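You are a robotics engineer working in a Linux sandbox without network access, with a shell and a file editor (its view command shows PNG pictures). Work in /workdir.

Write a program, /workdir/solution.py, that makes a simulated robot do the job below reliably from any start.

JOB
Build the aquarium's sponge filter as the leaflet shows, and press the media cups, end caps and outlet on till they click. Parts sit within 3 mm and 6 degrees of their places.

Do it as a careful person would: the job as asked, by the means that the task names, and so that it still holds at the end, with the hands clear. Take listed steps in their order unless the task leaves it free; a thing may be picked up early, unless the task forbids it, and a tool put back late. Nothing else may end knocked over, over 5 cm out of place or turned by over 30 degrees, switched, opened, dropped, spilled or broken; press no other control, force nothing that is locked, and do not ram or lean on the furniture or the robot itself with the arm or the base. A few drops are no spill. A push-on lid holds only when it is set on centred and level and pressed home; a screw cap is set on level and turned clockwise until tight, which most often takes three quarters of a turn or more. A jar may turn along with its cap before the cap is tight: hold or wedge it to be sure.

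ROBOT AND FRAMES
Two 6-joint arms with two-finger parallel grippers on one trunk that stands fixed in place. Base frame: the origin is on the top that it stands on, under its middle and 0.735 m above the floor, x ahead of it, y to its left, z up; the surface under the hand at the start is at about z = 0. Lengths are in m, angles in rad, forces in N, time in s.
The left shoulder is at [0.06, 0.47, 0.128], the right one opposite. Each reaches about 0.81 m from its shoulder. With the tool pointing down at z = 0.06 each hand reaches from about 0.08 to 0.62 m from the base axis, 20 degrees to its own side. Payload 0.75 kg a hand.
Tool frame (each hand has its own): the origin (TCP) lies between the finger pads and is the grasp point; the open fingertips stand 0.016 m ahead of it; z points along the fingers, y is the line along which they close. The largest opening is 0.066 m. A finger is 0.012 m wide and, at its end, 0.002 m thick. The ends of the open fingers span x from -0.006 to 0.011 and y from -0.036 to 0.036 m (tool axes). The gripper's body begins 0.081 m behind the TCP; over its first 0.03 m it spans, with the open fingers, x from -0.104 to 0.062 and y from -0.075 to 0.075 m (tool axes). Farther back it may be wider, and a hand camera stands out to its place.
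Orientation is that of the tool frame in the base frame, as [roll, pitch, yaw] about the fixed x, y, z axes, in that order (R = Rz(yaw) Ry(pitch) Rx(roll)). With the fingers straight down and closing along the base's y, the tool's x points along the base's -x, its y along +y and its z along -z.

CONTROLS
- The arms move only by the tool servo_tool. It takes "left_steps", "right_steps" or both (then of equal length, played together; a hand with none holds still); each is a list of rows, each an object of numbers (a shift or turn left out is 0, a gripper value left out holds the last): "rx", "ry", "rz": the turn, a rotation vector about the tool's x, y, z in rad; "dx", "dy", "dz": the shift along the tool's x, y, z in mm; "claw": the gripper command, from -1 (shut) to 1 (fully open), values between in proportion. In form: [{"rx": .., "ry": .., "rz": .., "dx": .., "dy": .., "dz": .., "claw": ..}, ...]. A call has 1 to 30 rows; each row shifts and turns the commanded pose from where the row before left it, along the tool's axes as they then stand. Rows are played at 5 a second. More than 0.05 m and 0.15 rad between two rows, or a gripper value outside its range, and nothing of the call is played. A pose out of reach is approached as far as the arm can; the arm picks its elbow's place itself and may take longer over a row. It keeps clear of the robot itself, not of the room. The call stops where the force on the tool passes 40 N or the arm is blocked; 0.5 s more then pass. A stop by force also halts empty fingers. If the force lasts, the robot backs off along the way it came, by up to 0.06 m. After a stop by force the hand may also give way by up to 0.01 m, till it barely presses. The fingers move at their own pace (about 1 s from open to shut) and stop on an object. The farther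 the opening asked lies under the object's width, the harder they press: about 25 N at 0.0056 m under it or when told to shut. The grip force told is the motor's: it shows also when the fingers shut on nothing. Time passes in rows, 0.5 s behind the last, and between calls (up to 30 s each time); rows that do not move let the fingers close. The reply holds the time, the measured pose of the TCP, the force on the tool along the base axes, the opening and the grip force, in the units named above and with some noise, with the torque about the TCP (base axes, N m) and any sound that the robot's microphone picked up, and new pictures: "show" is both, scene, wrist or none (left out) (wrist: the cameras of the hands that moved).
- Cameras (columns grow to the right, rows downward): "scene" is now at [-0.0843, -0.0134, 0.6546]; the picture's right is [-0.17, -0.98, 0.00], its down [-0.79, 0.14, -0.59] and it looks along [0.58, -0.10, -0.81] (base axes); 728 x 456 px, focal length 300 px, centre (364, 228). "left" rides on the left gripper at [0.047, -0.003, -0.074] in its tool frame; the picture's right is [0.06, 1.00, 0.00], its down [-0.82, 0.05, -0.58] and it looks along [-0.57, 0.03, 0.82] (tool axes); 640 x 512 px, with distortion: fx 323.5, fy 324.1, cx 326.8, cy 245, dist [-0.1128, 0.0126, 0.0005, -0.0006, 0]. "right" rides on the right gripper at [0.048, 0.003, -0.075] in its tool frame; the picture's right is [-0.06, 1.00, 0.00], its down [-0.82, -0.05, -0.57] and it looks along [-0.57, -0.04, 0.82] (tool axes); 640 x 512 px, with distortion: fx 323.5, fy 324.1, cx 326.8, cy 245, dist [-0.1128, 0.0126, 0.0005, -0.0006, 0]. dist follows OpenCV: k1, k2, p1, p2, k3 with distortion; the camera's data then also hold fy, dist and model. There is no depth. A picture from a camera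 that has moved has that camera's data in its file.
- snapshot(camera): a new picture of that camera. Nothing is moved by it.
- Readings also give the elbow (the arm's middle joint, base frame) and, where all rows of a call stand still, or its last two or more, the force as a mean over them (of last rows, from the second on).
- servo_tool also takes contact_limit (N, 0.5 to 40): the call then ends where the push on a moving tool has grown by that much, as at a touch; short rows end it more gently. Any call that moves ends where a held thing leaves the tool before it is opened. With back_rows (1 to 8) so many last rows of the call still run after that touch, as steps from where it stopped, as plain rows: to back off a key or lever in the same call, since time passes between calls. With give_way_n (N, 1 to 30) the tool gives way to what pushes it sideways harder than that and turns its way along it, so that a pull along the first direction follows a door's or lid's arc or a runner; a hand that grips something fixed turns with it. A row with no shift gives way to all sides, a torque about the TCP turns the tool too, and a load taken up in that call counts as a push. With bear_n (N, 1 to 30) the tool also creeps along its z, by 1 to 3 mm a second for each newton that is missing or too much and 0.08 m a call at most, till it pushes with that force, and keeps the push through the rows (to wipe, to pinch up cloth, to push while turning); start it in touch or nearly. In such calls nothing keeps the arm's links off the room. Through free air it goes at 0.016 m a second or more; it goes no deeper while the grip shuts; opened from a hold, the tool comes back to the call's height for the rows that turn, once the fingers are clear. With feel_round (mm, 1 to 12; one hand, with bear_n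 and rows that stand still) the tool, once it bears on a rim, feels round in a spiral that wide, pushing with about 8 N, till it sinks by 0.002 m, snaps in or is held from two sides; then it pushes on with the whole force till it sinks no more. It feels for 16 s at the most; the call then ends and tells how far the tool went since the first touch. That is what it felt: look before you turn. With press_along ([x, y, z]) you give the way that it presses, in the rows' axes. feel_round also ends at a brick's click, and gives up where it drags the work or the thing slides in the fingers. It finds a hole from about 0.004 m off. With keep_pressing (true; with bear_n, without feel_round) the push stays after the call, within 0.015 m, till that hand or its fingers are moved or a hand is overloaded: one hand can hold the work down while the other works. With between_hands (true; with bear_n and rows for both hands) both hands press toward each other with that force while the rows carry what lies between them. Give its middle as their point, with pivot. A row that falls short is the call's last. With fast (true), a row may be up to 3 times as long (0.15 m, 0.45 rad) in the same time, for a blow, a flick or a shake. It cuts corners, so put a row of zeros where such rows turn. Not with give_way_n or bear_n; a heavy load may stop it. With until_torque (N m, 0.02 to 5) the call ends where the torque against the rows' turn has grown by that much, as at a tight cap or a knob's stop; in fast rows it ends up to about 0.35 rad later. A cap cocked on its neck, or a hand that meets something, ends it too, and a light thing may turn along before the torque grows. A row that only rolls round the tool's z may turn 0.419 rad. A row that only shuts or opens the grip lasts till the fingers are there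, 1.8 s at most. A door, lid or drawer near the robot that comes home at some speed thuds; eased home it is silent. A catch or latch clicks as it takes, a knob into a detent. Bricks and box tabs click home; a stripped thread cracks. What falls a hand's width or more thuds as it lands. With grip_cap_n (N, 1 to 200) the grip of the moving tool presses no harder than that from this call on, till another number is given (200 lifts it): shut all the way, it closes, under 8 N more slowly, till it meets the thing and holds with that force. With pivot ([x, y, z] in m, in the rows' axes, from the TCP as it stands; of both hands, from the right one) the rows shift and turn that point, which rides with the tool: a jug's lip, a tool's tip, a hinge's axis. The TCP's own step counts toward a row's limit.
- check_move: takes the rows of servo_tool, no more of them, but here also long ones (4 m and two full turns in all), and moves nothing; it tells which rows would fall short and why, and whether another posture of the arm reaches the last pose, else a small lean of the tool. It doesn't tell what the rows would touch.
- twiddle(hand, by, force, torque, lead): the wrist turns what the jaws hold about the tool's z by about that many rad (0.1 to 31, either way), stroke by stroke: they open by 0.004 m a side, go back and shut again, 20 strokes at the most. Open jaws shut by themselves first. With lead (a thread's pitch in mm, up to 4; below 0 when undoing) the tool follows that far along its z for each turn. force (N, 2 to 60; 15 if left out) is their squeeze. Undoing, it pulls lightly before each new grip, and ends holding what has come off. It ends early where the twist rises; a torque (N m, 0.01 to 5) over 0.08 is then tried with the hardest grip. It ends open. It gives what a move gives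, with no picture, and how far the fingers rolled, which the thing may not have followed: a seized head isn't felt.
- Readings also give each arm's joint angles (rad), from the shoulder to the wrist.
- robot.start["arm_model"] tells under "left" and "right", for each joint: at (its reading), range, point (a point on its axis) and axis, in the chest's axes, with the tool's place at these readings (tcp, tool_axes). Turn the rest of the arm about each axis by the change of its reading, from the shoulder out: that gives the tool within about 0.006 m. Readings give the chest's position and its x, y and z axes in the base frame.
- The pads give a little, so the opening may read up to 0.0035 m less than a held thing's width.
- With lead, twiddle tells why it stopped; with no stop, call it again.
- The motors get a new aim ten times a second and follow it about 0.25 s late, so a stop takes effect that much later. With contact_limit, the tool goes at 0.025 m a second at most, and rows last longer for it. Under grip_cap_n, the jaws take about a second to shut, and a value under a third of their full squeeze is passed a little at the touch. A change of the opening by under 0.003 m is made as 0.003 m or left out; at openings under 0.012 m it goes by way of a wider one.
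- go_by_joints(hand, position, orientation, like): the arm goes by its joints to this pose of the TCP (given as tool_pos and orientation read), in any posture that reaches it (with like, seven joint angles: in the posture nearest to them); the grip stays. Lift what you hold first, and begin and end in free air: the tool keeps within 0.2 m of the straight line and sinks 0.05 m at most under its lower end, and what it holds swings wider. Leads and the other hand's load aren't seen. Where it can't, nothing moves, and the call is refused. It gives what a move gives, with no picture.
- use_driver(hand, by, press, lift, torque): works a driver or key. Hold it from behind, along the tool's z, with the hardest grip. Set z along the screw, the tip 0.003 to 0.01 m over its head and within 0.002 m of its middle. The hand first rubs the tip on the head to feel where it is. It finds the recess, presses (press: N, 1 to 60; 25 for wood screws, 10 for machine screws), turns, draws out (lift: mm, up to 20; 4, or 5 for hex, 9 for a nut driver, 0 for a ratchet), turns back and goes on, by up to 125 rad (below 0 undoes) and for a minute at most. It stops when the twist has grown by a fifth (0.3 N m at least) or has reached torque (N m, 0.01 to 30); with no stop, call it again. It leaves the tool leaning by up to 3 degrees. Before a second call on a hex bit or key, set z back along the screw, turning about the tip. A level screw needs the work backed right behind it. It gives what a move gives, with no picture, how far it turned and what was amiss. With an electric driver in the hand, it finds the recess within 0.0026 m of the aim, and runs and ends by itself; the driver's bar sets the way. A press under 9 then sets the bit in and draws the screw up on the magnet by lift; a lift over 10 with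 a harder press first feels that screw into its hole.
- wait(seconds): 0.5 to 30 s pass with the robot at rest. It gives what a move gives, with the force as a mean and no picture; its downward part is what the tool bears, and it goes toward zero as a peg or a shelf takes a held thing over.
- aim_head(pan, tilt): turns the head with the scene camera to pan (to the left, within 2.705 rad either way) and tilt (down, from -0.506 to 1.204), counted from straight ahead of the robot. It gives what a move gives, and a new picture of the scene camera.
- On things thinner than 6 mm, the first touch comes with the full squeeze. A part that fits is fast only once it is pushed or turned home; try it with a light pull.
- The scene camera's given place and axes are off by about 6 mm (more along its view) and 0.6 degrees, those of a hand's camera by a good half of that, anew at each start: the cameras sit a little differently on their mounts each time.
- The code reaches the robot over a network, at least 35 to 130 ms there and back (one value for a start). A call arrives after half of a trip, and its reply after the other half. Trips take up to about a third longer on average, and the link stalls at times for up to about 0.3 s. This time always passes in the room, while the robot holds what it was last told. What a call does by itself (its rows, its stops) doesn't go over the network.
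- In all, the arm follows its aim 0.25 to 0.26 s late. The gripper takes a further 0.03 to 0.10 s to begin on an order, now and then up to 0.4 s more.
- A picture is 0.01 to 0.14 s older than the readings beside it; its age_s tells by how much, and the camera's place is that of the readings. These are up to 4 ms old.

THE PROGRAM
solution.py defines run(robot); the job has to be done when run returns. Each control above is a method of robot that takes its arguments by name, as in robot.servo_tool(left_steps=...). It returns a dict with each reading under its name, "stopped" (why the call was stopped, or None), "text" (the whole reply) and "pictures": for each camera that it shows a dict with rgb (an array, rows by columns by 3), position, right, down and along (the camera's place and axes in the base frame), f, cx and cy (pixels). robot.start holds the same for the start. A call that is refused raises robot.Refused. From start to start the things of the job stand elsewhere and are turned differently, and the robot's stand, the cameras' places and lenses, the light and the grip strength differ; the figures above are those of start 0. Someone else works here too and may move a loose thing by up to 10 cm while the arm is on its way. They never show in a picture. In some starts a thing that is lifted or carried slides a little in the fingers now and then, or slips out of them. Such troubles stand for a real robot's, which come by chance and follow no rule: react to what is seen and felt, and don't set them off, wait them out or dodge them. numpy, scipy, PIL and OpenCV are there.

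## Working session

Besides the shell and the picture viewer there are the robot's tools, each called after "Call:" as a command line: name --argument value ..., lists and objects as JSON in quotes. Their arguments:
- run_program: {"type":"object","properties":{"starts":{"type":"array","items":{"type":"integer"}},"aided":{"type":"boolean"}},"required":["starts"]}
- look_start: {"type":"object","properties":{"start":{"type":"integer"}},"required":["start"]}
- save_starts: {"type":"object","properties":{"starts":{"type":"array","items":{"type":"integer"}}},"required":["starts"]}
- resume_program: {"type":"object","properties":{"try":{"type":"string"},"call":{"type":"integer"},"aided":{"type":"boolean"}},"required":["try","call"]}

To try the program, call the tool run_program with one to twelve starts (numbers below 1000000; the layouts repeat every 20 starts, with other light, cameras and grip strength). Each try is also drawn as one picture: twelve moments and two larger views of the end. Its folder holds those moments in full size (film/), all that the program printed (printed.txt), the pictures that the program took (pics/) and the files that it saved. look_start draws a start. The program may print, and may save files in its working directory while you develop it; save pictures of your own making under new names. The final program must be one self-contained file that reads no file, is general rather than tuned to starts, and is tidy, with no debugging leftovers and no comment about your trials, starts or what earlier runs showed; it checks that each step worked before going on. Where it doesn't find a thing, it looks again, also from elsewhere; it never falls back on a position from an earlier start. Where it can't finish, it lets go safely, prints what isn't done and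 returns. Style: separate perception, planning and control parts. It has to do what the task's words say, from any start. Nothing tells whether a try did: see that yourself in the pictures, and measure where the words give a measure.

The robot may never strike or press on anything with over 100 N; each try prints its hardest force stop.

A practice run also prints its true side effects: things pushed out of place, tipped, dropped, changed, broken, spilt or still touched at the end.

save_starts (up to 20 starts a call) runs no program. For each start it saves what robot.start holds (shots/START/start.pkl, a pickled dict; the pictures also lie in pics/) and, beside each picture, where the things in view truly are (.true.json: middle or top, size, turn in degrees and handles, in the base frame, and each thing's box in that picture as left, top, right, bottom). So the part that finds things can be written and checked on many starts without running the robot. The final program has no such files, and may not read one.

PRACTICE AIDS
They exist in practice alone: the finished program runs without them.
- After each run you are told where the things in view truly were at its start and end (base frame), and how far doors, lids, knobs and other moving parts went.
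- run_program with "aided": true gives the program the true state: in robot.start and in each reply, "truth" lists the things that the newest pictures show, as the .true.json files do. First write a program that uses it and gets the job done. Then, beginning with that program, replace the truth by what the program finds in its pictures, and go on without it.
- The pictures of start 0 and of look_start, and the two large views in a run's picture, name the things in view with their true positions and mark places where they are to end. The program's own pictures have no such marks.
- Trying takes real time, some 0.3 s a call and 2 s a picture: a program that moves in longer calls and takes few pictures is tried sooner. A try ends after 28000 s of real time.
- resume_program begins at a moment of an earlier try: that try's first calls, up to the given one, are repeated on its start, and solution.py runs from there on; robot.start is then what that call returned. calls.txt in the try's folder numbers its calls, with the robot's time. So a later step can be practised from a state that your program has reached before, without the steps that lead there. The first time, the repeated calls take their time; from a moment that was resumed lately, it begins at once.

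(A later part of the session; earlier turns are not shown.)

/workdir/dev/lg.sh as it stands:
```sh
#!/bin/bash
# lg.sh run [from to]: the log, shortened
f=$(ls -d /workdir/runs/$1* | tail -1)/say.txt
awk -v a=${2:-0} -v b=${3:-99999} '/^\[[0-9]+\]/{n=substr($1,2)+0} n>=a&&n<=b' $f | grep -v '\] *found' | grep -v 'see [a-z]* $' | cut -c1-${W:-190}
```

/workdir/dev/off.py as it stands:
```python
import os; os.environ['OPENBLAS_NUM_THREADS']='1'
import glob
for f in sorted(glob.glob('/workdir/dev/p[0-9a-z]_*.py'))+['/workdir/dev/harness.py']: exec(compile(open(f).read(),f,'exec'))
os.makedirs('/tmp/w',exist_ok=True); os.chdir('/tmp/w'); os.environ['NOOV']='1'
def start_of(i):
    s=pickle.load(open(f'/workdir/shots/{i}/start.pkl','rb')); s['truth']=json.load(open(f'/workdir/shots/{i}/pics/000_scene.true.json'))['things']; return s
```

Call:
run_program --starts '[110,111,112,113,114,115,116,117,118,119]' --aided true

```text
start 110: the program ran to its end; ended at 433 s after 116 calls; force stops 0; side effects: none; picture: runs/026_start110/film.png
truly, at the start (base frame, m): strainer middle [0.342, 0.126, 0.052], turned 148.0 degrees; filter sponge middle [0.471, 0.303, 0.039], turned 54.0 degrees; strainer middle [0.487, -0.244, 0.052], turned 169.0 degrees; filter sponge middle [0.462, -0.346, 0.039], turned 152.0 degrees; lift tube middle [0.47, 0.055, 0.089], turned -90.0 degrees; media cup middle [0.49, 0.145, 0.032], turned -43.0 degrees; end cap middle [0.397, 0.316, 0.018], turned 115.0 degrees; media cup middle [0.486, -0.051, 0.032], turned 106.0 degrees; end cap middle [0.287, -0.317, 0.018], turned -132.0 degrees; outlet middle [0.42, -0.235, 0.021], turned 81.0 degrees; weighted filter foot middle [0.34, -0.015, 0.026], turned -90.0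 degrees; work board middle [0.362, -0.015, 0.012], turned -90.0 degrees; leaflet middle [0.663, -0.128, 0.133], turned -89.0 degrees
truly, at the end (base frame, m): strainer middle [0.342, 0.126, 0.052], turned 148.0 degrees; filter sponge middle [0.471, 0.303, 0.039], turned 54.0 degrees; strainer middle [0.487, -0.244, 0.052], turned 169.0 degrees; filter sponge middle [0.462, -0.346, 0.039], turned 152.0 degrees; lift tube middle [0.469, 0.055, 0.089], turned -90.0 degrees; media cup middle [0.339, -0.081, 0.057], turned -49.0 degrees; end cap middle [0.397, 0.316, 0.018], turned 115.0 degrees; media cup middle [0.339, 0.048, 0.056], turned 115.0 degrees; end cap middle [0.287, -0.317, 0.018], turned -132.0 degrees; outlet middle [0.42, -0.235, 0.021], turned 81.0 degrees; weighted filter foot middle [0.339, -0.016, 0.026], turned -90.0 degrees; work board middle [0.362, -0.015, 0.012], turned -90.0 degrees
chaos drop hover cup
the media cup is not where it was
the media cup is not where it was
the media cup is not where it was
the media cup is not where it was
the media cup is not where it was
the media cup is not where it was
not done: the media cup is not home on its place
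not done: the lift tube is not home on its place
not done: the strainer is not home on its place
not done: the strainer is not home on its place
not done: the sponge is not home on its place
not done: the sponge is not home on its place
not done: the end cap is not home on its place
not done: the end cap is not home on its place
not done: the outlet is not home on its place

start 111: the program ran to its end; ended at 1051 s after 438 calls; force stops 0; side effects: none; picture: runs/026_start111/film.png
truly, at the start (base frame, m): strainer middle [0.33, 0.115, 0.052], turned 103.0 degrees; filter sponge middle [0.31, 0.312, 0.039], turned 135.0 degrees; strainer middle [0.273, -0.088, 0.052], turned -66.0 degrees; filter sponge middle [0.324, -0.341, 0.039], turned -105.0 degrees; lift tube middle [0.469, 0.055, 0.089], turned -90.0 degrees; media cup middle [0.34, 0.178, 0.032], turned -101.0 degrees; end cap middle [0.313, 0.24, 0.018], turned -54.0 degrees; media cup middle [0.475, -0.098, 0.032], turned 42.0 degrees; end cap middle [0.409, -0.342, 0.018], turned 5.0 degrees; outlet middle [0.457, -0.186, 0.021], turned -14.0 degrees; weighted filter foot middle [0.34, -0.015, 0.026], turned -90.0 degrees; work board middle [0.362, -0.015, 0.012], turned -90.0 degrees; leaflet middle [0.659, -0.055, 0.133], turned -91.0 degrees
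truly, at the end (base frame, m): filter sponge middle [0.338, 0.048, 0.113], turned -91.0 degrees; filter sponge middle [0.338, -0.08, 0.113], turned 124.0 degrees; lift tube middle [0.338, -0.016, 0.113], turned -72.0 degrees; media cup middle [0.338, 0.047, 0.056], turned -116.0 degrees; end cap middle [0.339, -0.08, 0.152], turned 41.0 degrees; media cup middle [0.338, -0.081, 0.056], turned 52.0 degrees; end cap middle [0.338, 0.047, 0.152], turned -95.0 degrees; outlet middle [0.332, -0.017, 0.199], turned -88.0 degrees; weighted filter foot middle [0.338, -0.017, 0.026], turned -90.0 degrees; work board middle [0.362, -0.015, 0.012], turned -90.0 degrees
chaos drop lift cap

start 112: the program ran to its end; ended at 1105 s after 427 calls; force stops 0; side effects: none; picture: runs/026_start112/film.png
truly, at the start (base frame, m): strainer middle [0.448, 0.221, 0.052], turned -174.0 degrees; filter sponge middle [0.436, 0.313, 0.039], turned 38.0 degrees; strainer middle [0.508, 0.024, 0.052], turned -171.0 degrees; filter sponge middle [0.385, -0.327, 0.039], turned -102.0 degrees; lift tube middle [0.469, 0.105, 0.089], turned -90.0 degrees; media cup middle [0.316, 0.232, 0.032], turned 13.0 degrees; end cap middle [0.285, 0.384, 0.018], turned -73.0 degrees; media cup middle [0.293, -0.178, 0.032], turned 76.0 degrees; end cap middle [0.498, -0.231, 0.018], turned -139.0 degrees; outlet middle [0.453, -0.007, 0.021], turned -122.0 degrees; weighted filter foot middle [0.339, 0.035, 0.026], turned -90.0 degrees; work board middle [0.362, 0.035, 0.012], turned -90.0 degrees; leaflet middle [0.642, -0.028, 0.133], turned -91.0 degrees
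truly, at the end (base frame, m): filter sponge middle [0.339, 0.101, 0.113], turned 18.0 degrees; filter sponge middle [0.339, -0.027, 0.113], turned 129.0 degrees; lift tube middle [0.339, 0.037, 0.113], turned 163.0 degrees; media cup middle [0.339, 0.102, 0.056], turned -9.0 degrees; end cap middle [0.339, 0.102, 0.152], turned -37.0 degrees; media cup middle [0.339, -0.026, 0.056], turned 78.0 degrees; end cap middle [0.339, -0.027, 0.152], turned -21.0 degrees; outlet middle [0.333, 0.037, 0.199], turned -91.0 degrees; weighted filter foot middle [0.339, 0.038, 0.026], turned -90.0 degrees; work board middle [0.362, 0.035, 0.012], turned -90.0 degrees
chaos drop hover tube

start 113: the program ran to its end; ended at 1535 s after 443 calls; force stops 0; side effects: none; picture: runs/026_start113/film.png
truly, at the start (base frame, m): strainer middle [0.504, 0.097, 0.052], turned -173.0 degrees; filter sponge middle [0.47, 0.216, 0.039], turned 33.0 degrees; strainer middle [0.489, -0.219, 0.02], turned -147.0 degrees; filter sponge middle [0.454, -0.344, 0.039], turned -19.0 degrees; lift tube middle [0.469, 0.055, 0.089], turned -90.0 degrees; media cup middle [0.28, 0.16, 0.032], turned -90.0 degrees; end cap middle [0.334, 0.345, 0.018], turned -140.0 degrees; media cup middle [0.469, -0.092, 0.032], turned 154.0 degrees; end cap middle [0.353, -0.322, 0.018], turned -146.0 degrees; outlet middle [0.507, -0.157, 0.021], turned -90.0 degrees; weighted filter foot middle [0.34, -0.015, 0.026], turned -90.0 degrees; work board middle [0.362, -0.015, 0.012], turned -90.0 degrees; leaflet middle [0.656, -0.014, 0.133], turned -89.0 degrees
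truly, at the end (base frame, m): strainer middle [0.334, 0.032, 0.111], turned 127.0 degrees; filter sponge middle [0.334, 0.033, 0.113], turned -8.0 degrees; strainer middle [0.333, -0.096, 0.111], turned 144.0 degrees; filter sponge middle [0.543, -0.033, 0.027], turned 4.0 degrees; lift tube middle [0.334, -0.032, 0.113], turned -153.0 degrees; media cup middle [0.334, 0.032, 0.056], turned -73.0 degrees; end cap middle [0.334, 0.345, 0.018], turned -140.0 degrees; media cup middle [0.333, -0.096, 0.056], turned -100.0 degrees; end cap middle [0.353, -0.322, 0.018], turned -146.0 degrees; outlet middle [0.511, -0.157, 0.021], turned -85.0 degrees; weighted filter foot middle [0.334, -0.032, 0.026], turned -90.0 degrees; work board middle [0.362, -0.015, 0.012], turned -90.0 degrees
chaos drop lift tube
chaos drop carry stra
chaos drop hover spon
the lift tube has been pushed out of its seat
the strainer has been pushed out of its seat
the lift tube is not where it was
the lift tube has not stayed on
there is no way to take a sponge
there is no way to take a sponge
there is no way to take a sponge
there is no way to take a sponge
there is no way to take a sponge
there is no way to take a sponge
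there is no way to take a sponge
not done: the sponge is not home on its place
not done: the end cap is not home on its place
not done: the end cap is not home on its place
not done: the outlet is not home on its place

start 114: the program ran to its end; ended at 1185 s after 465 calls; force stops 0; side effects: none; picture: runs/026_start114/film.png
truly, at the start (base frame, m): strainer middle [0.432, 0.098, 0.052], turned 82.0 degrees; filter sponge middle [0.422, 0.334, 0.039], turned 98.0 degrees; strainer middle [0.272, -0.041, 0.052], turned -27.0 degrees; filter sponge middle [0.387, -0.338, 0.039], turned -26.0 degrees; lift tube middle [0.469, 0.055, 0.089], turned -90.0 degrees; media cup middle [0.324, 0.181, 0.032], turned -164.0 degrees; end cap middle [0.312, 0.355, 0.018], turned -157.0 degrees; media cup middle [0.452, -0.234, 0.032], turned 177.0 degrees; end cap middle [0.282, -0.312, 0.018], turned -170.0 degrees; outlet middle [0.372, -0.224, 0.022], turned 71.0 degrees; weighted filter foot middle [0.34, -0.015, 0.026], turned -90.0 degrees; work board middle [0.362, -0.015, 0.012], turned -90.0 degrees; leaflet middle [0.666, -0.027, 0.133], turned -91.0 degrees
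truly, at the end (base frame, m): filter sponge middle [0.337, 0.049, 0.113], turned -122.0 degrees; filter sponge middle [0.337, -0.077, 0.113], turned -158.0 degrees; lift tube middle [0.337, -0.014, 0.113], turned -108.0 degrees; media cup middle [0.337, -0.078, 0.056], turned 5.0 degrees; end cap middle [0.337, -0.078, 0.153], turned -65.0 degrees; media cup middle [0.337, 0.05, 0.056], turned -133.0 degrees; end cap middle [0.337, 0.05, 0.152], turned 95.0 degrees; outlet middle [0.331, -0.015, 0.199], turned -87.0 degrees; weighted filter foot middle [0.337, -0.014, 0.026], turned -90.0 degrees; work board middle [0.362, -0.015, 0.012], turned -90.0 degrees
chaos drop carry cup
the media cup is on its place, but it is not sure that it is home
chaos drop lift tube
chaos drop carry spon

start 115: the program ran to its end; ended at 1079 s after 430 calls; force stops 0; side effects: none; picture: runs/026_start115/film.png
truly, at the start (base frame, m): strainer middle [0.444, 0.2, 0.052], turned -11.0 degrees; filter sponge middle [0.368, 0.387, 0.039], turned -128.0 degrees; strainer middle [0.272, 0.034, 0.052], turned -68.0 degrees; filter sponge middle [0.339, -0.301, 0.039], turned 102.0 degrees; lift tube middle [0.469, 0.105, 0.089], turned -90.0 degrees; media cup middle [0.325, 0.207, 0.032], turned 70.0 degrees; end cap middle [0.295, 0.34, 0.018], turned 135.0 degrees; media cup middle [0.502, -0.019, 0.032], turned -31.0 degrees; end cap middle [0.35, -0.231, 0.018], turned -28.0 degrees; outlet middle [0.435, -0.097, 0.021], turned -47.0 degrees; weighted filter foot middle [0.339, 0.035, 0.026], turned -90.0 degrees; work board middle [0.362, 0.035, 0.012], turned -90.0 degrees; leaflet middle [0.662, 0.008, 0.133], turned -88.0 degrees
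truly, at the end (base frame, m): filter sponge middle [0.338, 0.1, 0.113], turned -19.0 degrees; filter sponge middle [0.337, -0.029, 0.113], turned -29.0 degrees; lift tube middle [0.337, 0.035, 0.113], turned -4.0 degrees; media cup middle [0.337, 0.099, 0.056], turned 66.0 degrees; end cap middle [0.337, 0.099, 0.152], turned 42.0 degrees; media cup middle [0.337, -0.029, 0.056], turned -33.0 degrees; end cap middle [0.337, -0.029, 0.152], turned -126.0 degrees; outlet middle [0.331, 0.035, 0.199], turned -92.0 degrees; weighted filter foot middle [0.337, 0.035, 0.026], turned -90.0 degrees; work board middle [0.362, 0.035, 0.012], turned -90.0 degrees
chaos drop lift cup
chaos drop lift tube
chaos drop carry cap
chaos drop hover outl

start 116: the program ran to its end; ended at 1016 s after 400 calls; force stops 0; side effects: none; picture: runs/026_start116/film.png
truly, at the start (base frame, m): strainer middle [0.339, -0.172, 0.052], turned -142.0 degrees; filter sponge middle [0.393, 0.323, 0.039], turned -40.0 degrees; strainer middle [0.408, -0.026, 0.052], turned 96.0 degrees; filter sponge middle [0.439, -0.312, 0.039], turned 25.0 degrees; lift tube middle [0.469, 0.055, 0.089], turned -90.0 degrees; media cup middle [0.315, 0.162, 0.032], turned -147.0 degrees; end cap middle [0.299, 0.279, 0.018], turned -104.0 degrees; media cup middle [0.465, -0.09, 0.032], turned -98.0 degrees; end cap middle [0.365, -0.348, 0.018], turned 92.0 degrees; outlet middle [0.503, -0.2, 0.021], turned 11.0 degrees; weighted filter foot middle [0.34, -0.015, 0.026], turned -90.0 degrees; work board middle [0.362, -0.015, 0.012], turned -90.0 degrees; leaflet middle [0.653, 0.055, 0.133], turned -91.0 degrees
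truly, at the end (base frame, m): filter sponge middle [0.337, 0.05, 0.113], turned 77.0 degrees; filter sponge middle [0.338, -0.078, 0.113], turned -12.0 degrees; lift tube middle [0.338, -0.015, 0.113], turned -73.0 degrees; media cup middle [0.338, 0.05, 0.056], turned -160.0 degrees; end cap middle [0.338, -0.078, 0.152], turned 9.0 degrees; media cup middle [0.338, -0.078, 0.056], turned -77.0 degrees; end cap middle [0.337, 0.049, 0.152], turned -13.0 degrees; outlet middle [0.332, -0.015, 0.199], turned -87.0 degrees; weighted filter foot middle [0.338, -0.014, 0.026], turned -90.0 degrees; work board middle [0.362, -0.015, 0.012], turned -90.0 degrees
chaos drop lift stra
chaos drop hover spon

start 117: the program ran to its end; ended at 1293 s after 445 calls; force stops 0; side effects: none; picture: runs/026_start117/film.png
truly, at the start (base frame, m): strainer middle [0.491, 0.096, 0.052], turned -67.0 degrees; filter sponge middle [0.398, 0.419, 0.039], turned -96.0 degrees; strainer middle [0.299, -0.11, 0.052], turned -149.0 degrees; filter sponge middle [0.426, -0.264, 0.039], turned 157.0 degrees; lift tube middle [0.469, 0.155, 0.089], turned -90.0 degrees; media cup middle [0.282, 0.3, 0.032], turned 32.0 degrees; end cap middle [0.496, 0.358, 0.018], turned -130.0 degrees; media cup middle [0.446, -0.012, 0.032], turned -41.0 degrees; end cap middle [0.309, -0.219, 0.018], turned -147.0 degrees; outlet middle [0.472, -0.114, 0.021], turned 32.0 degrees; weighted filter foot middle [0.34, 0.085, 0.026], turned -90.0 degrees; work board middle [0.362, 0.085, 0.012], turned -90.0 degrees; leaflet middle [0.655, 0.044, 0.133], turned -87.0 degrees
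truly, at the end (base frame, m): filter sponge middle [0.34, 0.149, 0.113], turned 70.0 degrees; filter sponge middle [0.34, 0.02, 0.113], turned 164.0 degrees; lift tube middle [0.34, 0.085, 0.113], turned -101.0 degrees; media cup middle [0.339, 0.148, 0.056], turned 10.0 degrees; end cap middle [0.34, 0.148, 0.152], turned 56.0 degrees; media cup middle [0.34, 0.02, 0.056], turned -25.0 degrees; end cap middle [0.339, 0.02, 0.152], turned 122.0 degrees; outlet middle [0.394, 0.152, 0.033], turned -18.0 degrees; weighted filter foot middle [0.339, 0.084, 0.026], turned -90.0 degrees; work board middle [0.362, 0.085, 0.012], turned -90.0 degrees
chaos drop carry cup
chaos drop lift cap
chaos drop hover outl
the outlet is not where it was
the outlet is not where it was
the outlet is not where it was
there is no way to take a outlet
the outlet is not where it was
the outlet is not where it was
not done: the outlet is not home on its place

start 118: the program ran to its end; ended at 1060 s after 409 calls; force stops 0; side effects: none; picture: runs/026_start118/film.png
truly, at the start (base frame, m): strainer middle [0.389, 0.063, 0.052], turned 85.0 degrees; filter sponge middle [0.501, 0.188, 0.039], turned 117.0 degrees; strainer middle [0.411, -0.012, 0.052], turned 60.0 degrees; filter sponge middle [0.295, -0.358, 0.039], turned -76.0 degrees; lift tube middle [0.469, 0.005, 0.089], turned -90.0 degrees; media cup middle [0.279, 0.11, 0.032], turned -90.0 degrees; end cap middle [0.329, 0.264, 0.018], turned 160.0 degrees; media cup middle [0.3, -0.223, 0.032], turned -120.0 degrees; end cap middle [0.392, -0.397, 0.018], turned 77.0 degrees; outlet middle [0.419, -0.109, 0.021], turned -57.0 degrees; weighted filter foot middle [0.34, -0.065, 0.026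], turned -90.0 degrees; work board middle [0.362, -0.065, 0.012], turned -90.0 degrees; leaflet middle [0.659, -0.089, 0.133], turned -90.0 degrees
truly, at the end (base frame, m): filter sponge middle [0.336, 0.0, 0.113], turned 109.0 degrees; filter sponge middle [0.337, -0.128, 0.113], turned 117.0 degrees; lift tube middle [0.337, -0.064, 0.113], turned -86.0 degrees; media cup middle [0.337, 0.001, 0.056], turned -97.0 degrees; end cap middle [0.337, -0.127, 0.152], turned -129.0 degrees; media cup middle [0.337, -0.127, 0.056], turned -78.0 degrees; end cap middle [0.337, 0.0, 0.152], turned -21.0 degrees; outlet middle [0.331, -0.064, 0.199], turned -89.0 degrees; weighted filter foot middle [0.337, -0.063, 0.026], turned -90.0 degrees; work board middle [0.362, -0.065, 0.012], turned -90.0 degrees
chaos drop carry tube
chaos drop lift stra

start 119: the program ran to its end; ended at 1455 s after 513 calls; force stops 0; side effects: none; picture: runs/026_start119/film.png
truly, at the start (base frame, m): strainer middle [0.489, -0.061, 0.052], turned -48.0 degrees; filter sponge middle [0.306, 0.175, 0.039], turned 81.0 degrees; strainer middle [0.469, -0.12, 0.052], turned 151.0 degrees; filter sponge middle [0.425, -0.296, 0.039], turned 123.0 degrees; lift tube middle [0.469, 0.005, 0.089], turned -90.0 degrees; media cup middle [0.485, 0.15, 0.032], turned -81.0 degrees; end cap middle [0.366, 0.259, 0.018], turned -172.0 degrees; media cup middle [0.292, -0.287, 0.032], turned 80.0 degrees; end cap middle [0.319, -0.416, 0.018], turned -80.0 degrees; outlet middle [0.421, -0.101, 0.021], turned 96.0 degrees; weighted filter foot middle [0.34, -0.065, 0.026], turned -90.0 degrees; work board middle [0.362, -0.065, 0.012], turned -90.0 degrees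; leaflet middle [0.656, -0.077, 0.133], turned -93.0 degrees
truly, at the end (base frame, m): filter sponge middle [0.337, -0.13, 0.113], turned 171.0 degrees; filter sponge middle [0.338, -0.001, 0.113], turned -116.0 degrees; lift tube middle [0.337, -0.065, 0.113], turned -130.0 degrees; media cup middle [0.337, -0.13, 0.056], turned -70.0 degrees; end cap middle [0.338, -0.001, 0.152], turned -2.0 degrees; media cup middle [0.338, -0.002, 0.056], turned -99.0 degrees; end cap middle [0.337, -0.129, 0.152], turned 67.0 degrees; outlet middle [0.331, -0.065, 0.199], turned -89.0 degrees; weighted filter foot middle [0.337, -0.066, 0.026], turned -91.0 degrees; work board middle [0.362, -0.065, 0.012], turned -90.0 degrees
chaos drop carry outl
the outlet is not where it was
chaos drop lift cup
chaos drop carry tube
chaos drop hover spon
chaos drop carry cap
```

```bash
cd /workdir/dev; W=210 ./lg.sh 026_start110 40 82 | cut -c1-210 | head -60
```

```text
[40]      lean 0 [-1.6 -1.5  0.7  0.2  0.5  0. ] F [-1.6, -0.2, -3.5] w 0.0482 32.8
[44]   see left bloc:0.85/140/4.0
[44] CHECK cup click True home True [-0.1 -0.4  0.1 -0.7  0.2  0. ] cup [490, 145, 32] t0; cup [339, 48, 56] t0; foot [339, -16, 26] t0
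[44] ROUND open 9 t 109.8 cpu 41 worst h,t [0 0]
[49] TAKE cup left cost 0.2 slants 30 29 w 50  [489. 149.  32.] t0 cup [490, 145, 32] t0; cup [339, 48, 56] t0
[55]    grip 50 -> 0.0488 33.0
[57]   see left cup:0.87/153/1.6
[57]   in hand [ 0.2 -0.1 -0.8 -0.3  0.3 -0.7]
[59] CHAOS DROP hover cup [344. -77.  86.]
[60] TROUBLE chaos drop hover cup
[60] RECOVER cup [350, -79, 63] t18; cup [339, 48, 56] t0
[62]      glide  [-8.2 11.3 85.8  0.2  0.1  0. ] F [1.5, -2.8, -5.9] w 0.0627 0.1
[62] ROUND open 9 t 173.6 cpu 60 worst h,t [0 0]
[65]    new cup [376. -81.  32.] t0 0.54/0.79  cup [350, -79, 63] t18; cup [339, 48, 56] t0
[67]   see right !cup:0.07/84/1.5
[67]    refute right media cup False 2814 misfit 0.54 share 0.01 [376. -81.  32.] cup [350, -79, 63] t18; cup [339, 48, 56] t0
[67] TAKE cup right cost 0.2 slants 20 19 w 50  [376. -81.  32.] t0 cup [350, -79, 63] t18; cup [339, 48, 56] t0
[69]   see right !foot:0.46/217/2.9 !cup:0.19/74/1.8
[69]    refute right foot False 8829 misfit 0.43 share 0.44 [339. -14.  26.] foot [339, -16, 26] t0
[69]    refute right media cup False 3286 misfit 0.58 share 0.21 [376. -81.  32.] cup [350, -79, 63] t18; cup [339, 48, 56] t0
[69] TROUBLE the media cup is not where it was
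[69] RECOVER cup [350, -79, 63] t18; cup [339, 48, 56] t0
[71] ROUND open 9 t 223.5 cpu 84 worst h,t [0 0]
[76]   see right !cup:0.08/84/0.6
[76]    refute right media cup False 2855 misfit 0.53 share 0.02 [376. -81.  32.] cup [350, -79, 63] t18; cup [339, 48, 56] t0
[76] TAKE cup right cost 0.2 slants 20 20 w 50  [376. -81.  32.] t0 cup [350, -79, 63] t18; cup [339, 48, 56] t0
[78]   see right !cup:0.04/57/0.4
[78]    refute right media cup True 2516 misfit 0.39 share -0.15 [376. -81.  32.] cup [350, -79, 63] t18; cup [339, 48, 56] t0
[78] TROUBLE the media cup is not where it was
[78] RECOVER cup [350, -79, 63] t18; cup [339, 48, 56] t0
[80] ROUND open 9 t 262.5 cpu 105 worst h,t [0 0]
[82]    new cup [378. -81.  32.] t0 0.56/0.81  cup [350, -79, 63] t18; cup [339, 48, 56] t0
```

```bash
cd /workdir/dev; cat ov.py | head -20; ls ../runs/026_start110 | grep ov_0[67] | tr '\n' ' '; python3 ov.py 026_start110 2 0.7 65 67 69 78; cat rep.py
```

```text
#!/usr/bin/env python3
# ov.py run cols scale names...   montage of overlay pictures
import sys,cv2,glob,numpy as np
run=sorted(glob.glob('/workdir/runs/'+sys.argv[1]+'*'))[-1]; cols=int(sys.argv[2]); sc=float(sys.argv[3]); ims=[]
for n in sys.argv[4:]:
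    for f in sorted(glob.glob(f'{run}/ov_{n.zfill(3) if n.isdigit() else n}*.jpg')): ims.append(cv2.resize(cv2.imread(f),None,fx=sc,fy=sc,interpolation=cv2.INTER_AREA))
H=max(i.shape[0] for i in ims);W=max(i.shape[1] for i in ims)
ims=[cv2.copyMakeBorder(i,0,H-i.shape[0],0,W-i.shape[1],0) for i in ims]
while len(ims)%cols: ims.append(np.zeros_like(ims[0]))
cv2.imwrite('/tmp/a.png',np.vstack([np.hstack(ims[i:i+cols]) for i in range(0,len(ims),cols)]))
ov_065s.jpg ov_067r.jpg ov_069r.jpg ov_074s.jpg ov_076r.jpg ov_078r.jpg # offline replay of a recorded run's perception:  w, pic = at(run, call)  (world just before that snapshot)
exec(open('/workdir/dev/off.py').read())
from PIL import Image
class Rec:
    def __init__(s, run):
        s.dir = sorted(glob.glob('/workdir/runs/%s*' % run))[-1]; s.L = pickle.load(open(s.dir + '/log.pkl', 'rb'))
        s.first = min(int(f.split('_')[-1][:-4]) for f in glob.glob(s.dir + '/ck_adv_*.pkl'))
        s.off = int(open(s.dir + '/calls.txt').read().strip().split('\n')[-1].split()[0].strip('.:')) - len(s.L)
    def pic(s, n):
        name, k, o = s.L[n - 1 - s.off]; c = k['camera']; d = dict(o['pictures'][c])
        fs = sorted(glob.glob(s.dir + '/pics/*_%s.png' % c)); own = [i + 1 + s.off for i, x in enumerate(s.L) if x[0] == 'snapshot' and x[1]['camera'] == c]
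        d['rgb'] = np.array(Image.open(fs[len(fs) - len(own) + own.index(n)]).convert('RGB')); STATE['truth'] = o.get('truth'); return Picture(c, d)
    def at(s, n, ck=None, quiet=True):
        ck = ck or max(k for k in (int(f.split('_')[-1][:-4]) for f in glob.glob(s.dir + '/ck_adv_*.pkl')) if k < n)
        j = restore(s.dir + '/ck_adv_%d.pkl' % ck, None); w = j.world
        for i in range(ck + 1, n):
            name, k, o = s.L[i - 1 - s.off]; STATE['n'] = i
            if name == 'snapshot': w.observe(s.pic(i), w.bodies)
            else: w.read(o)
        STATE['n'] = n
        return j, s.pic(n)
def say(*a): builtins.print('[%d]' % STATE['n'], *a)
def show(w, p, name='x'): overlay(w, p, name); return cv2.imread('ov_%s.jpg' % name)
def desc(kind, f): return '%s c%s ax%s x%s' % (kind.name, (transform(f, kind.centre) / MM).round(1), f[:3, 2].round(2), f[:3, 0].round(2))
```

View /tmp/a.png

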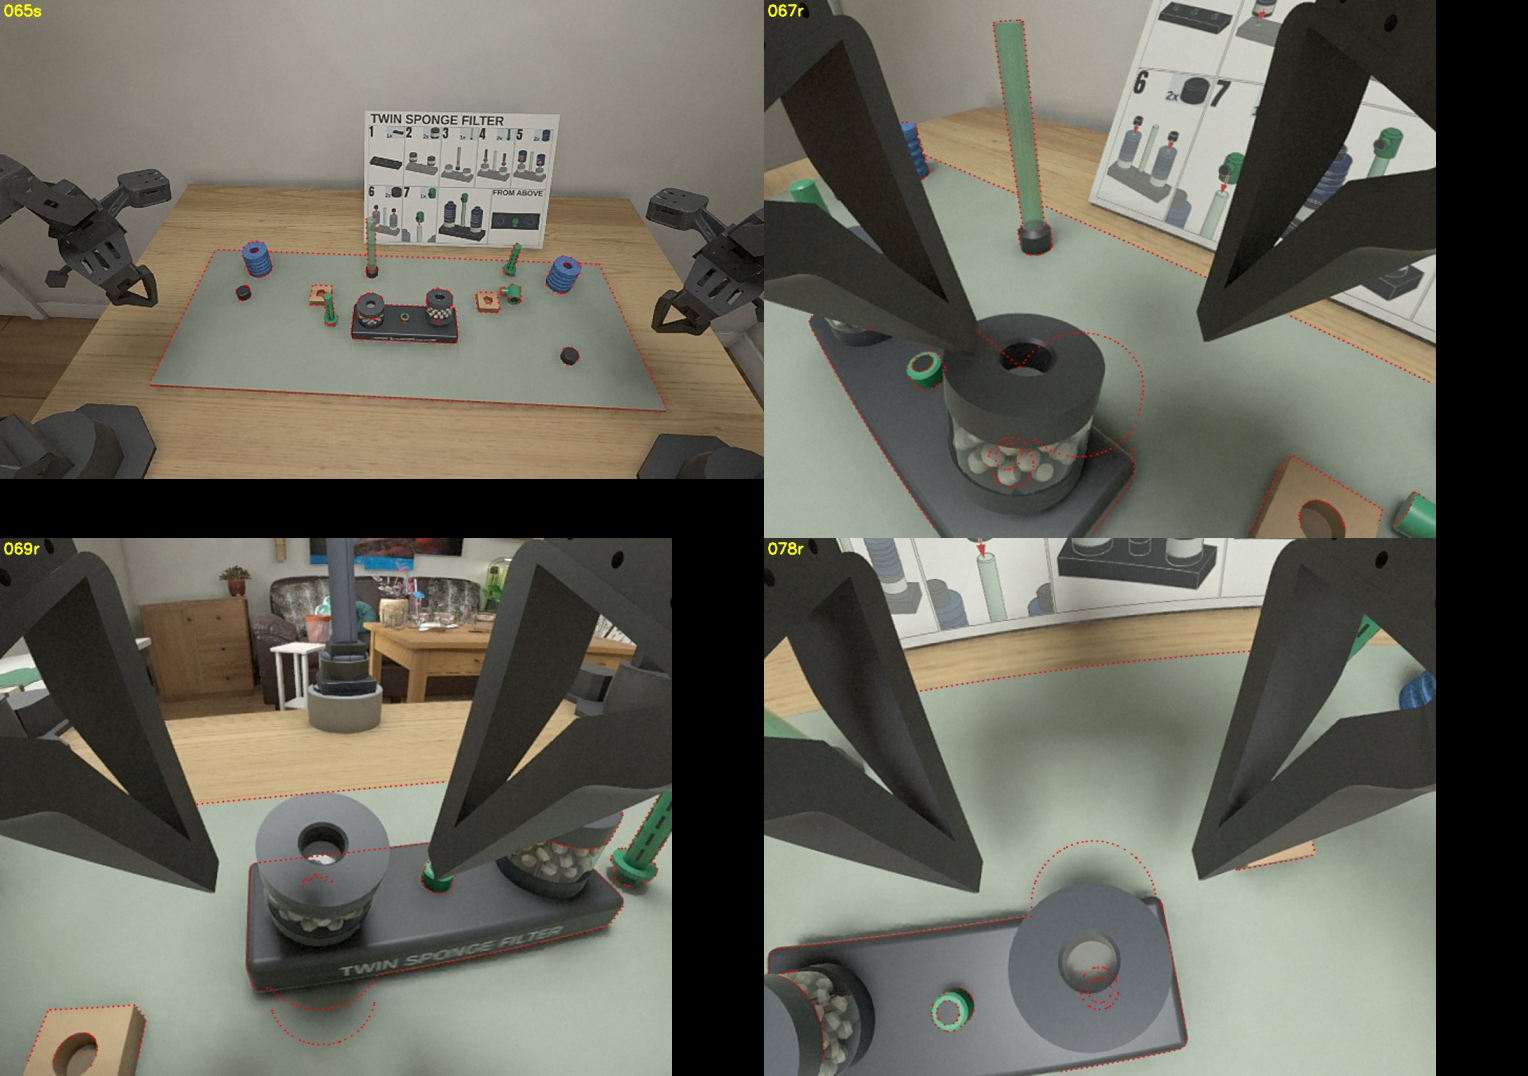

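```bash
cd /workdir/dev; grep -n "CHAOS DROP" ../runs/026_start113/say.txt ../runs/026_start117/say.txt ../runs/026_start114/say.txt | cut -c1-120; W=200 ./lg.sh 026_start113 | grep "TAKE\|CHECK\|TROUBLE\|RECOVER\|new\|<<\|CHAOS" | awk '{n=substr($1,2)+0} n>=90' | cut -c1-200 | head -70
```

```text
../runs/026_start113/say.txt:88:[94] CHAOS DROP lift tube [467.  55. 112.]
../runs/026_start113/say.txt:155:[179] CHAOS DROP carry stra [ 377. -119.  250.]
../runs/026_start113/say.txt:221:[264] CHAOS DROP hover spon [337. -76. 206.]
../runs/026_start117/say.txt:47:[47] CHAOS DROP carry cup [303. 277. 101.]
../runs/026_start117/say.txt:245:[298] CHAOS DROP lift cap [502. 354.  47.]
../runs/026_start117/say.txt:318:[389] CHAOS DROP hover outl [344.  81. 230.]
../runs/026_start114/say.txt:73:[77] CHAOS DROP carry cup [354.  45. 128.]
../runs/026_start114/say.txt:149:[170] CHAOS DROP lift tube [471.  57. 115.]
../runs/026_start114/say.txt:266:[318] CHAOS DROP carry spon [ 382. -158.  203.]
[94] CHAOS DROP lift tube [467.  55. 112.]
[95] TROUBLE chaos drop lift tube
[95] RECOVER tube [469, 55, 89] t0
[99]    new tube [541.  65.  11.] t91 0.47/0.99  tube [469, 55, 89] t0
[101]    new tube [467.  57.  89.] t0 0.58/0.81  tube [469, 55, 89] t0
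[103] TAKE tube left cost 0.9 slants 39 39 w 17  [467.  57.  89.] t0 tube [469, 55, 89] t0
[128] CHECK tube click False home True [-0.5  0.2 -0.7 -0.3  0.3  0. ] tube [338, -14, 113] t0; foot [338, -13, 26] t0
[133] TAKE stra left cost 0.4 slants 29 29 w 15  [501.  99.  52.] t0 strainer [504, 97, 52] t0; strainer [489, -219, 20] t95
[162] CHECK stra click False home True [-0.5  0.2  0.5 -0.3  0.1  0. ] strainer [338, 51, 111] t0; strainer [489, -219, 20] t95; foot [338, -13, 26] t0
[168] TAKE stra right cost 3.7 slants 24 69 w 15  [ 489. -219.   21.] t94 strainer [338, 51, 111] t0; strainer [489, -219, 20] t95
[179] CHAOS DROP carry stra [ 377. -119.  250.]
[180]    << servo_tool None ['heard: thud']
[180] TROUBLE chaos drop carry stra
[180] RECOVER strainer [338, 51, 111] t0; strainer [472, -184, 20] t95
[184]    new stra [ 473. -184.   20.] t94 0.63/0.88  strainer [338, 51, 111] t0; strainer [472, -184, 20] t95
[186] TAKE stra right cost 2.7 slants 34 60 w 15  [ 472. -182.   20.] t94 strainer [338, 51, 111] t0; strainer [472, -184, 20] t95
[215] CHECK stra click False home True [ 0.6  0.3  0.6 -0.2 -0.1  0. ] strainer [338, 51, 111] t0; strainer [339, -77, 111] t0; foot [338, -13, 26] t0
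[222] TAKE spon left cost 0.2 slants 20 19 w 51  [468. 218.  39.] t0 sponge [470, 216, 39] t0; sponge [454, -344, 39] t0
[248] CHECK spon click False home True [-0.9 -0.2 -0.  -0.5 -0.   0. ] sponge [338, 51, 113] t0; sponge [454, -344, 39] t0; foot [338, -13, 26] t0
[253] TAKE spon right cost 0.2 slants 20 19 w 51  [ 455. -344.   39.] t0 sponge [338, 51, 113] t0; sponge [454, -344, 39] t0
[264] CHAOS DROP hover spon [337. -76. 206.]
[265] TROUBLE chaos drop hover spon
[265] RECOVER sponge [338, 53, 113] t1; sponge [346, -34, 102] t107
[270]    new spon [377. -34.  59.] t90 0.87/0.86 leaning sponge [338, 53, 113] t1; sponge [346, -34, 102] t107
[270] TROUBLE the lift tube has been pushed out of its seat
[272] TAKE tube right cost 1.2 slants 23 39 w 17 in place [337.  10. 114.] t16 tube [338, 10, 113] t17
[285] CHECK tube click False home False [0. 0. 0. 0. 0. 0.] tube [334, 1, 114] t15; foot [337, -20, 26] t0
[288] TROUBLE the strainer has been pushed out of its seat
[290] TAKE tube right cost 1.0 slants 26 39 w 17 in place [333.   0. 114.] t15 tube [334, 1, 114] t15
[294] TROUBLE the lift tube is not where it was
[294] RECOVER tube [334, 1, 114] t15
[300] TAKE tube right cost 1.1 slants 25 39 w 17 in place [333.   0. 114.] t15 tube [334, 1, 114] t15
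[303]    new spon [341. -40.  60.] t85 0.90/0.59 leaning sponge [336, 45, 113] t0; sponge [344, -45, 108] t98
[313] TROUBLE the lift tube has not stayed on
[315]    new spon [374. -54.  59.] t86 0.87/0.85 leaning sponge [335, 35, 113] t0; sponge [342, -52, 104] t106
[315]    new tube [404.  -8.  20.] t91 0.81/0.82  tube [331, -9, 114] t16
[318]    new tube [304.  47.  46.] t87 0.54/0.57 leaning tube [328, 0, 112] t23
[322]    new tube [325.  -1. 108.] t18 0.35/0.61 leaning tube [326, 1, 112] t24
[325] TAKE tube right cost 1.1 slants 17 39 w 17  [325.  -1. 111.] t22 tube [326, 1, 112] t24
[354] CHECK tube click False home True [-0.1  0.   0.6 -0.7  0.2  0. ] tube [334, -32, 113] t0; foot [334, -32, 26] t0
[380] TAKE stra right cost 0.4 slants 30 30 w 15 in place [332. -96. 111.] t0 strainer [334, 32, 111] t0; strainer [333, -96, 111] t0
[393] CHECK stra click False home True [-0.2 -0.   1.4 -0.1  0.   0. ] strainer [334, 32, 111] t0; strainer [333, -96, 111] t0; foot [334, -32, 26] t0
[401]    new spon [541. -32.  26.] t92 0.78/0.82  sponge [334, 33, 113] t0; sponge [543, -33, 27] t89
[405] TROUBLE there is no way to take a sponge
[411] TROUBLE there is no way to take a sponge
[417] TROUBLE there is no way to take a sponge
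[423] TROUBLE there is no way to take a sponge
[429] TROUBLE there is no way to take a sponge
[435] TROUBLE there is no way to take a sponge
[441] TROUBLE there is no way to take a sponge
[443] TROUBLE not done: the sponge is not home on its place
[443] TROUBLE not done: the end cap is not home on its place
[443] TROUBLE not done: the end cap is not home on its place
[443] TROUBLE not done: the outlet is not home on its place
```

```bash
cd /workdir/dev; W=170 ./lg.sh 026_start117 389 425 | head -40; echo; W=190 ./lg.sh 026_start114 77 125 | grep -v "see \|sight" | head -50
```

```text
[389] CHAOS DROP hover outl [344.  81. 230.]
[390]    << servo_tool None ['heard: thud']
[390] TROUBLE chaos drop hover outl
[390] RECOVER outlet [394, 152, 33] t131
[392]      glide  [  7.1 -23.4  82.2  -0.2   0.3   0. ] F [2.2, 3.2, -5.4] w 0.0522 0.1
[392] ROUND open 1 t 1024.1 cpu 278 worst h,t [0.8 0.2]
[396] SEARCH {'outlet': 1}
[399]   see left !foot:0.43/142/5.3
[399]    refute left foot False 7715 misfit 0.55 share 0.36 [346.  82.  25.] foot [339, 84, 26] t0
[402]   see left !foot:0.77/142/10.1
[402]    refute left foot False 8635 misfit 0.48 share 0.41 [346.  82.  25.] foot [339, 84, 26] t0
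[402]    new outl [390. 149.  21.] t73 0.76/0.84 leaning outlet [394, 152, 33] t131
[404]   see left foot:0.95/154/5.4 !cup:0.74/70/6.9 !spon:0.92/111/7.4 !outl:0.40/131/6.4
[404]    refute left outlet False 1378 misfit 0.47 share 0.50 [390. 149.  21.] outlet [394, 152, 33] t131
[404]    new outl [394. 147.  28.] t101 0.58/0.58 leaning outlet [394, 152, 33] t131
[404] TAKE outl left cost 3.1 slants 29 39 w 35 relay [394. 147.  28.] t101 outlet [394, 152, 33] t131
[406]   see left tube:0.81/255/5.4 !cup:0.88/75/6.9 !cup:0.15/65/1.8 !outl:0.47/136/3.4 !spon:0.35/132/5.5 !spon:0.28/66/5.7
[406]    refute left outlet False 1463 misfit 0.41 share 0.57 [394. 147.  28.] outlet [394, 152, 33] t131
[406]    new outl [392. 144.  21.] t89 0.66/0.61  outlet [394, 152, 33] t131
[406] TROUBLE the outlet is not where it was
[406] RECOVER outlet [394, 152, 33] t131
[408] ROUND open 1 t 1094.2 cpu 305 worst h,t [1.2 1.5]
[410]   see scene foot:0.98/83/4.6 !cup:0.00/11/0.0
[412]   see left cup:0.73/42/4.9 !spon:0.92/159/6.8 bloc:0.97/225/4.4 outl:0.57/135/5.7
[412] TAKE outl left cost 3.2 slants 28 29 w 35 relay [393. 143.  21.] t89 outlet [394, 152, 33] t131
[414]   see left !cup:0.69/74/6.1 cup:0.81/47/4.7 !outl:0.32/126/2.7 spon:0.79/105/5.5
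[414]    refute left outlet False 1415 misfit 0.37 share 0.60 [393. 143.  21.] outlet [394, 152, 33] t131
[414] TROUBLE the outlet is not where it was
[414] RECOVER outlet [394, 152, 33] t131
[416] ROUND open 1 t 1135.1 cpu 326 worst h,t [1.2 0.8]
[420]   see left !spon:0.92/171/6.7
[420] TAKE outl left cost 4.2 slants 28 29 w 35 relay [393. 142.  21.] t90 outlet [394, 152, 33] t131
[422]   see left cup:0.67/74/5.0 !outl:0.33/127/2.6
[422]    refute left outlet False 1414 misfit 0.37 share 0.60 [393. 142.  21.] outlet [394, 152, 33] t131
[422]    new outl [392. 145.  24.] t67 0.58/0.72 leaning outlet [394, 152, 33] t131
[422] TROUBLE the outlet is not where it was
[422] RECOVER outlet [394, 152, 33] t131
[424] ROUND open 1 t 1178.7 cpu 348 worst h,t [1.2 0.7]

[77] CHAOS DROP carry cup [354.  45. 128.]
[78] TROUBLE chaos drop carry cup
[78] RECOVER cup [453, 5, 32] t180; cup [338, 48, 56] t0
[80] ROUND open 9 t 242.1 cpu 96 worst h,t [0 0]
[82] SEARCH {'media cup': 1}
[84]    new cup [454.   7.  32.] t0 0.53/0.95  cup [453, 5, 32] t180; cup [338, 48, 56] t0
[88] TAKE cup right cost 0.3 slants 30 29 w 50  [454.   7.  32.] t0 cup [453, 5, 32] t180; cup [338, 48, 56] t0
[94]    grip 50 -> 0.0488 32.8
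[96]   in hand [-0.4 -0.1  0.6  0.4 -0.6 -0.3]
[101]      glide  [ 1.1 -1.5 20.8  0.2 -0.   0. ] F [8.7, 6.7, 1.0] w 0.0486 32.3
[102]      glide  [ 0.9 -0.1 20.5 -0.1 -0.2  0. ] F [2.9, 1.3, -3.3] w 0.0486 32.6
[105]      glide  [ 0.4  0.  16.8 -0.2  0.2  0. ] F [6.8, 6.2, 1.4] w 0.0486 32.6
[106]      glide  [-0.2  0.2  3.9 -0.3 -0.1  0. ] F [2.5, 1.9, 2.4] w 0.0486 31.7
[107]      lean 4 [-0.3 -0.5  0.  -0.1  0.1  0. ] F [2.8, 1.9, 6.8] w 0.0486 32.1
[108]      lean 9 [-0.5 -0.1 -0.4 -0.  -0.   0. ] F [5.4, 3.1, 17.0] w 0.0486 32.5
[109]      lean 14 [-0.4  0.1 -0.4 -0.2 -0.1  0. ] F [1.6, 1.6, 22.8] w 0.0486 32.6
[110]      lean 18 [-0.3  0.4 -0.8 -0.2 -0.1  0. ] F [-1.5, -2.8, 25.9] w 0.0486 32.8
[111]      lean 22 [ 0.3  0.  -3.9 -0.5  0.2  0. ] F [-0.3, 0.1, 26.3] w 0.0484 31.4
[112]      lean 0 [ 0.4  0.  -3.8 -0.4  0.1  0. ] F [9.8, 9.1, 2.3] w 0.0484 31.7
[115]    refute right media cup False 2904 misfit 0.42 share 0.03 [341. -79.  56.] cup [339, -80, 56] t180; cup [339, 48, 56] t0
[116] CHECK cup click False home False [-0.   0.   0.  -0.4 -1.   0. ] cup [339, -80, 56] t180; cup [339, 48, 56] t0; foot [339, -16, 26] t0
[116] ROUND open 9 t 334.7 cpu 125 worst h,t [0 0]
[121] TAKE cup right cost 0.2 slants 20 19 w 50 in place [341. -79.  56.] t0 cup [339, -80, 56] t180; cup [339, 48, 56] t0
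```

```bash
cd /workdir/dev; ls ../runs/026_start114/ov_0[89]* ../runs/026_start114/ov_1[01]* | xargs -n1 basename | tr '\n' ' '; cat crop.py; python3 ov.py 026_start114 2 0.75 88 92 104 115
```

```text
ov_082s.jpg ov_084l.jpg ov_088r.jpg ov_090r.jpg ov_092r.jpg ov_096r.jpg ov_099r.jpg ov_100l.jpg ov_103r.jpg ov_104l.jpg ov_115r.jpg ov_116l.jpg ov_119s.jpg #!/usr/bin/env python3
# crop.py run cols size name:cx,cy,half ...   crops of overlays (coordinates in overlay px)
import sys,cv2,glob,numpy as np
run=sorted(glob.glob('/workdir/runs/'+sys.argv[1]+'*'))[-1]; cols=int(sys.argv[2]); S=int(sys.argv[3]); ims=[]
for a in sys.argv[4:]:
    n,c=a.split(':'); x,y,h=map(int,c.split(','))
    im=cv2.imread(sorted(glob.glob(f'{run}/ov_{n.zfill(3)}*.jpg'))[0]); im=cv2.copyMakeBorder(im,h,h,h,h,0)
    im=cv2.resize(im[y:y+2*h,x:x+2*h],(S,S),interpolation=cv2.INTER_CUBIC); cv2.putText(im,n,(5,22),0,0.7,(0,255,255),2); ims.append(im)
while len(ims)%cols: ims.append(np.zeros_like(ims[0]))
cv2.imwrite('/tmp/a.png',np.vstack([np.hstack(ims[i:i+cols]) for i in range(0,len(ims),cols)]))
```

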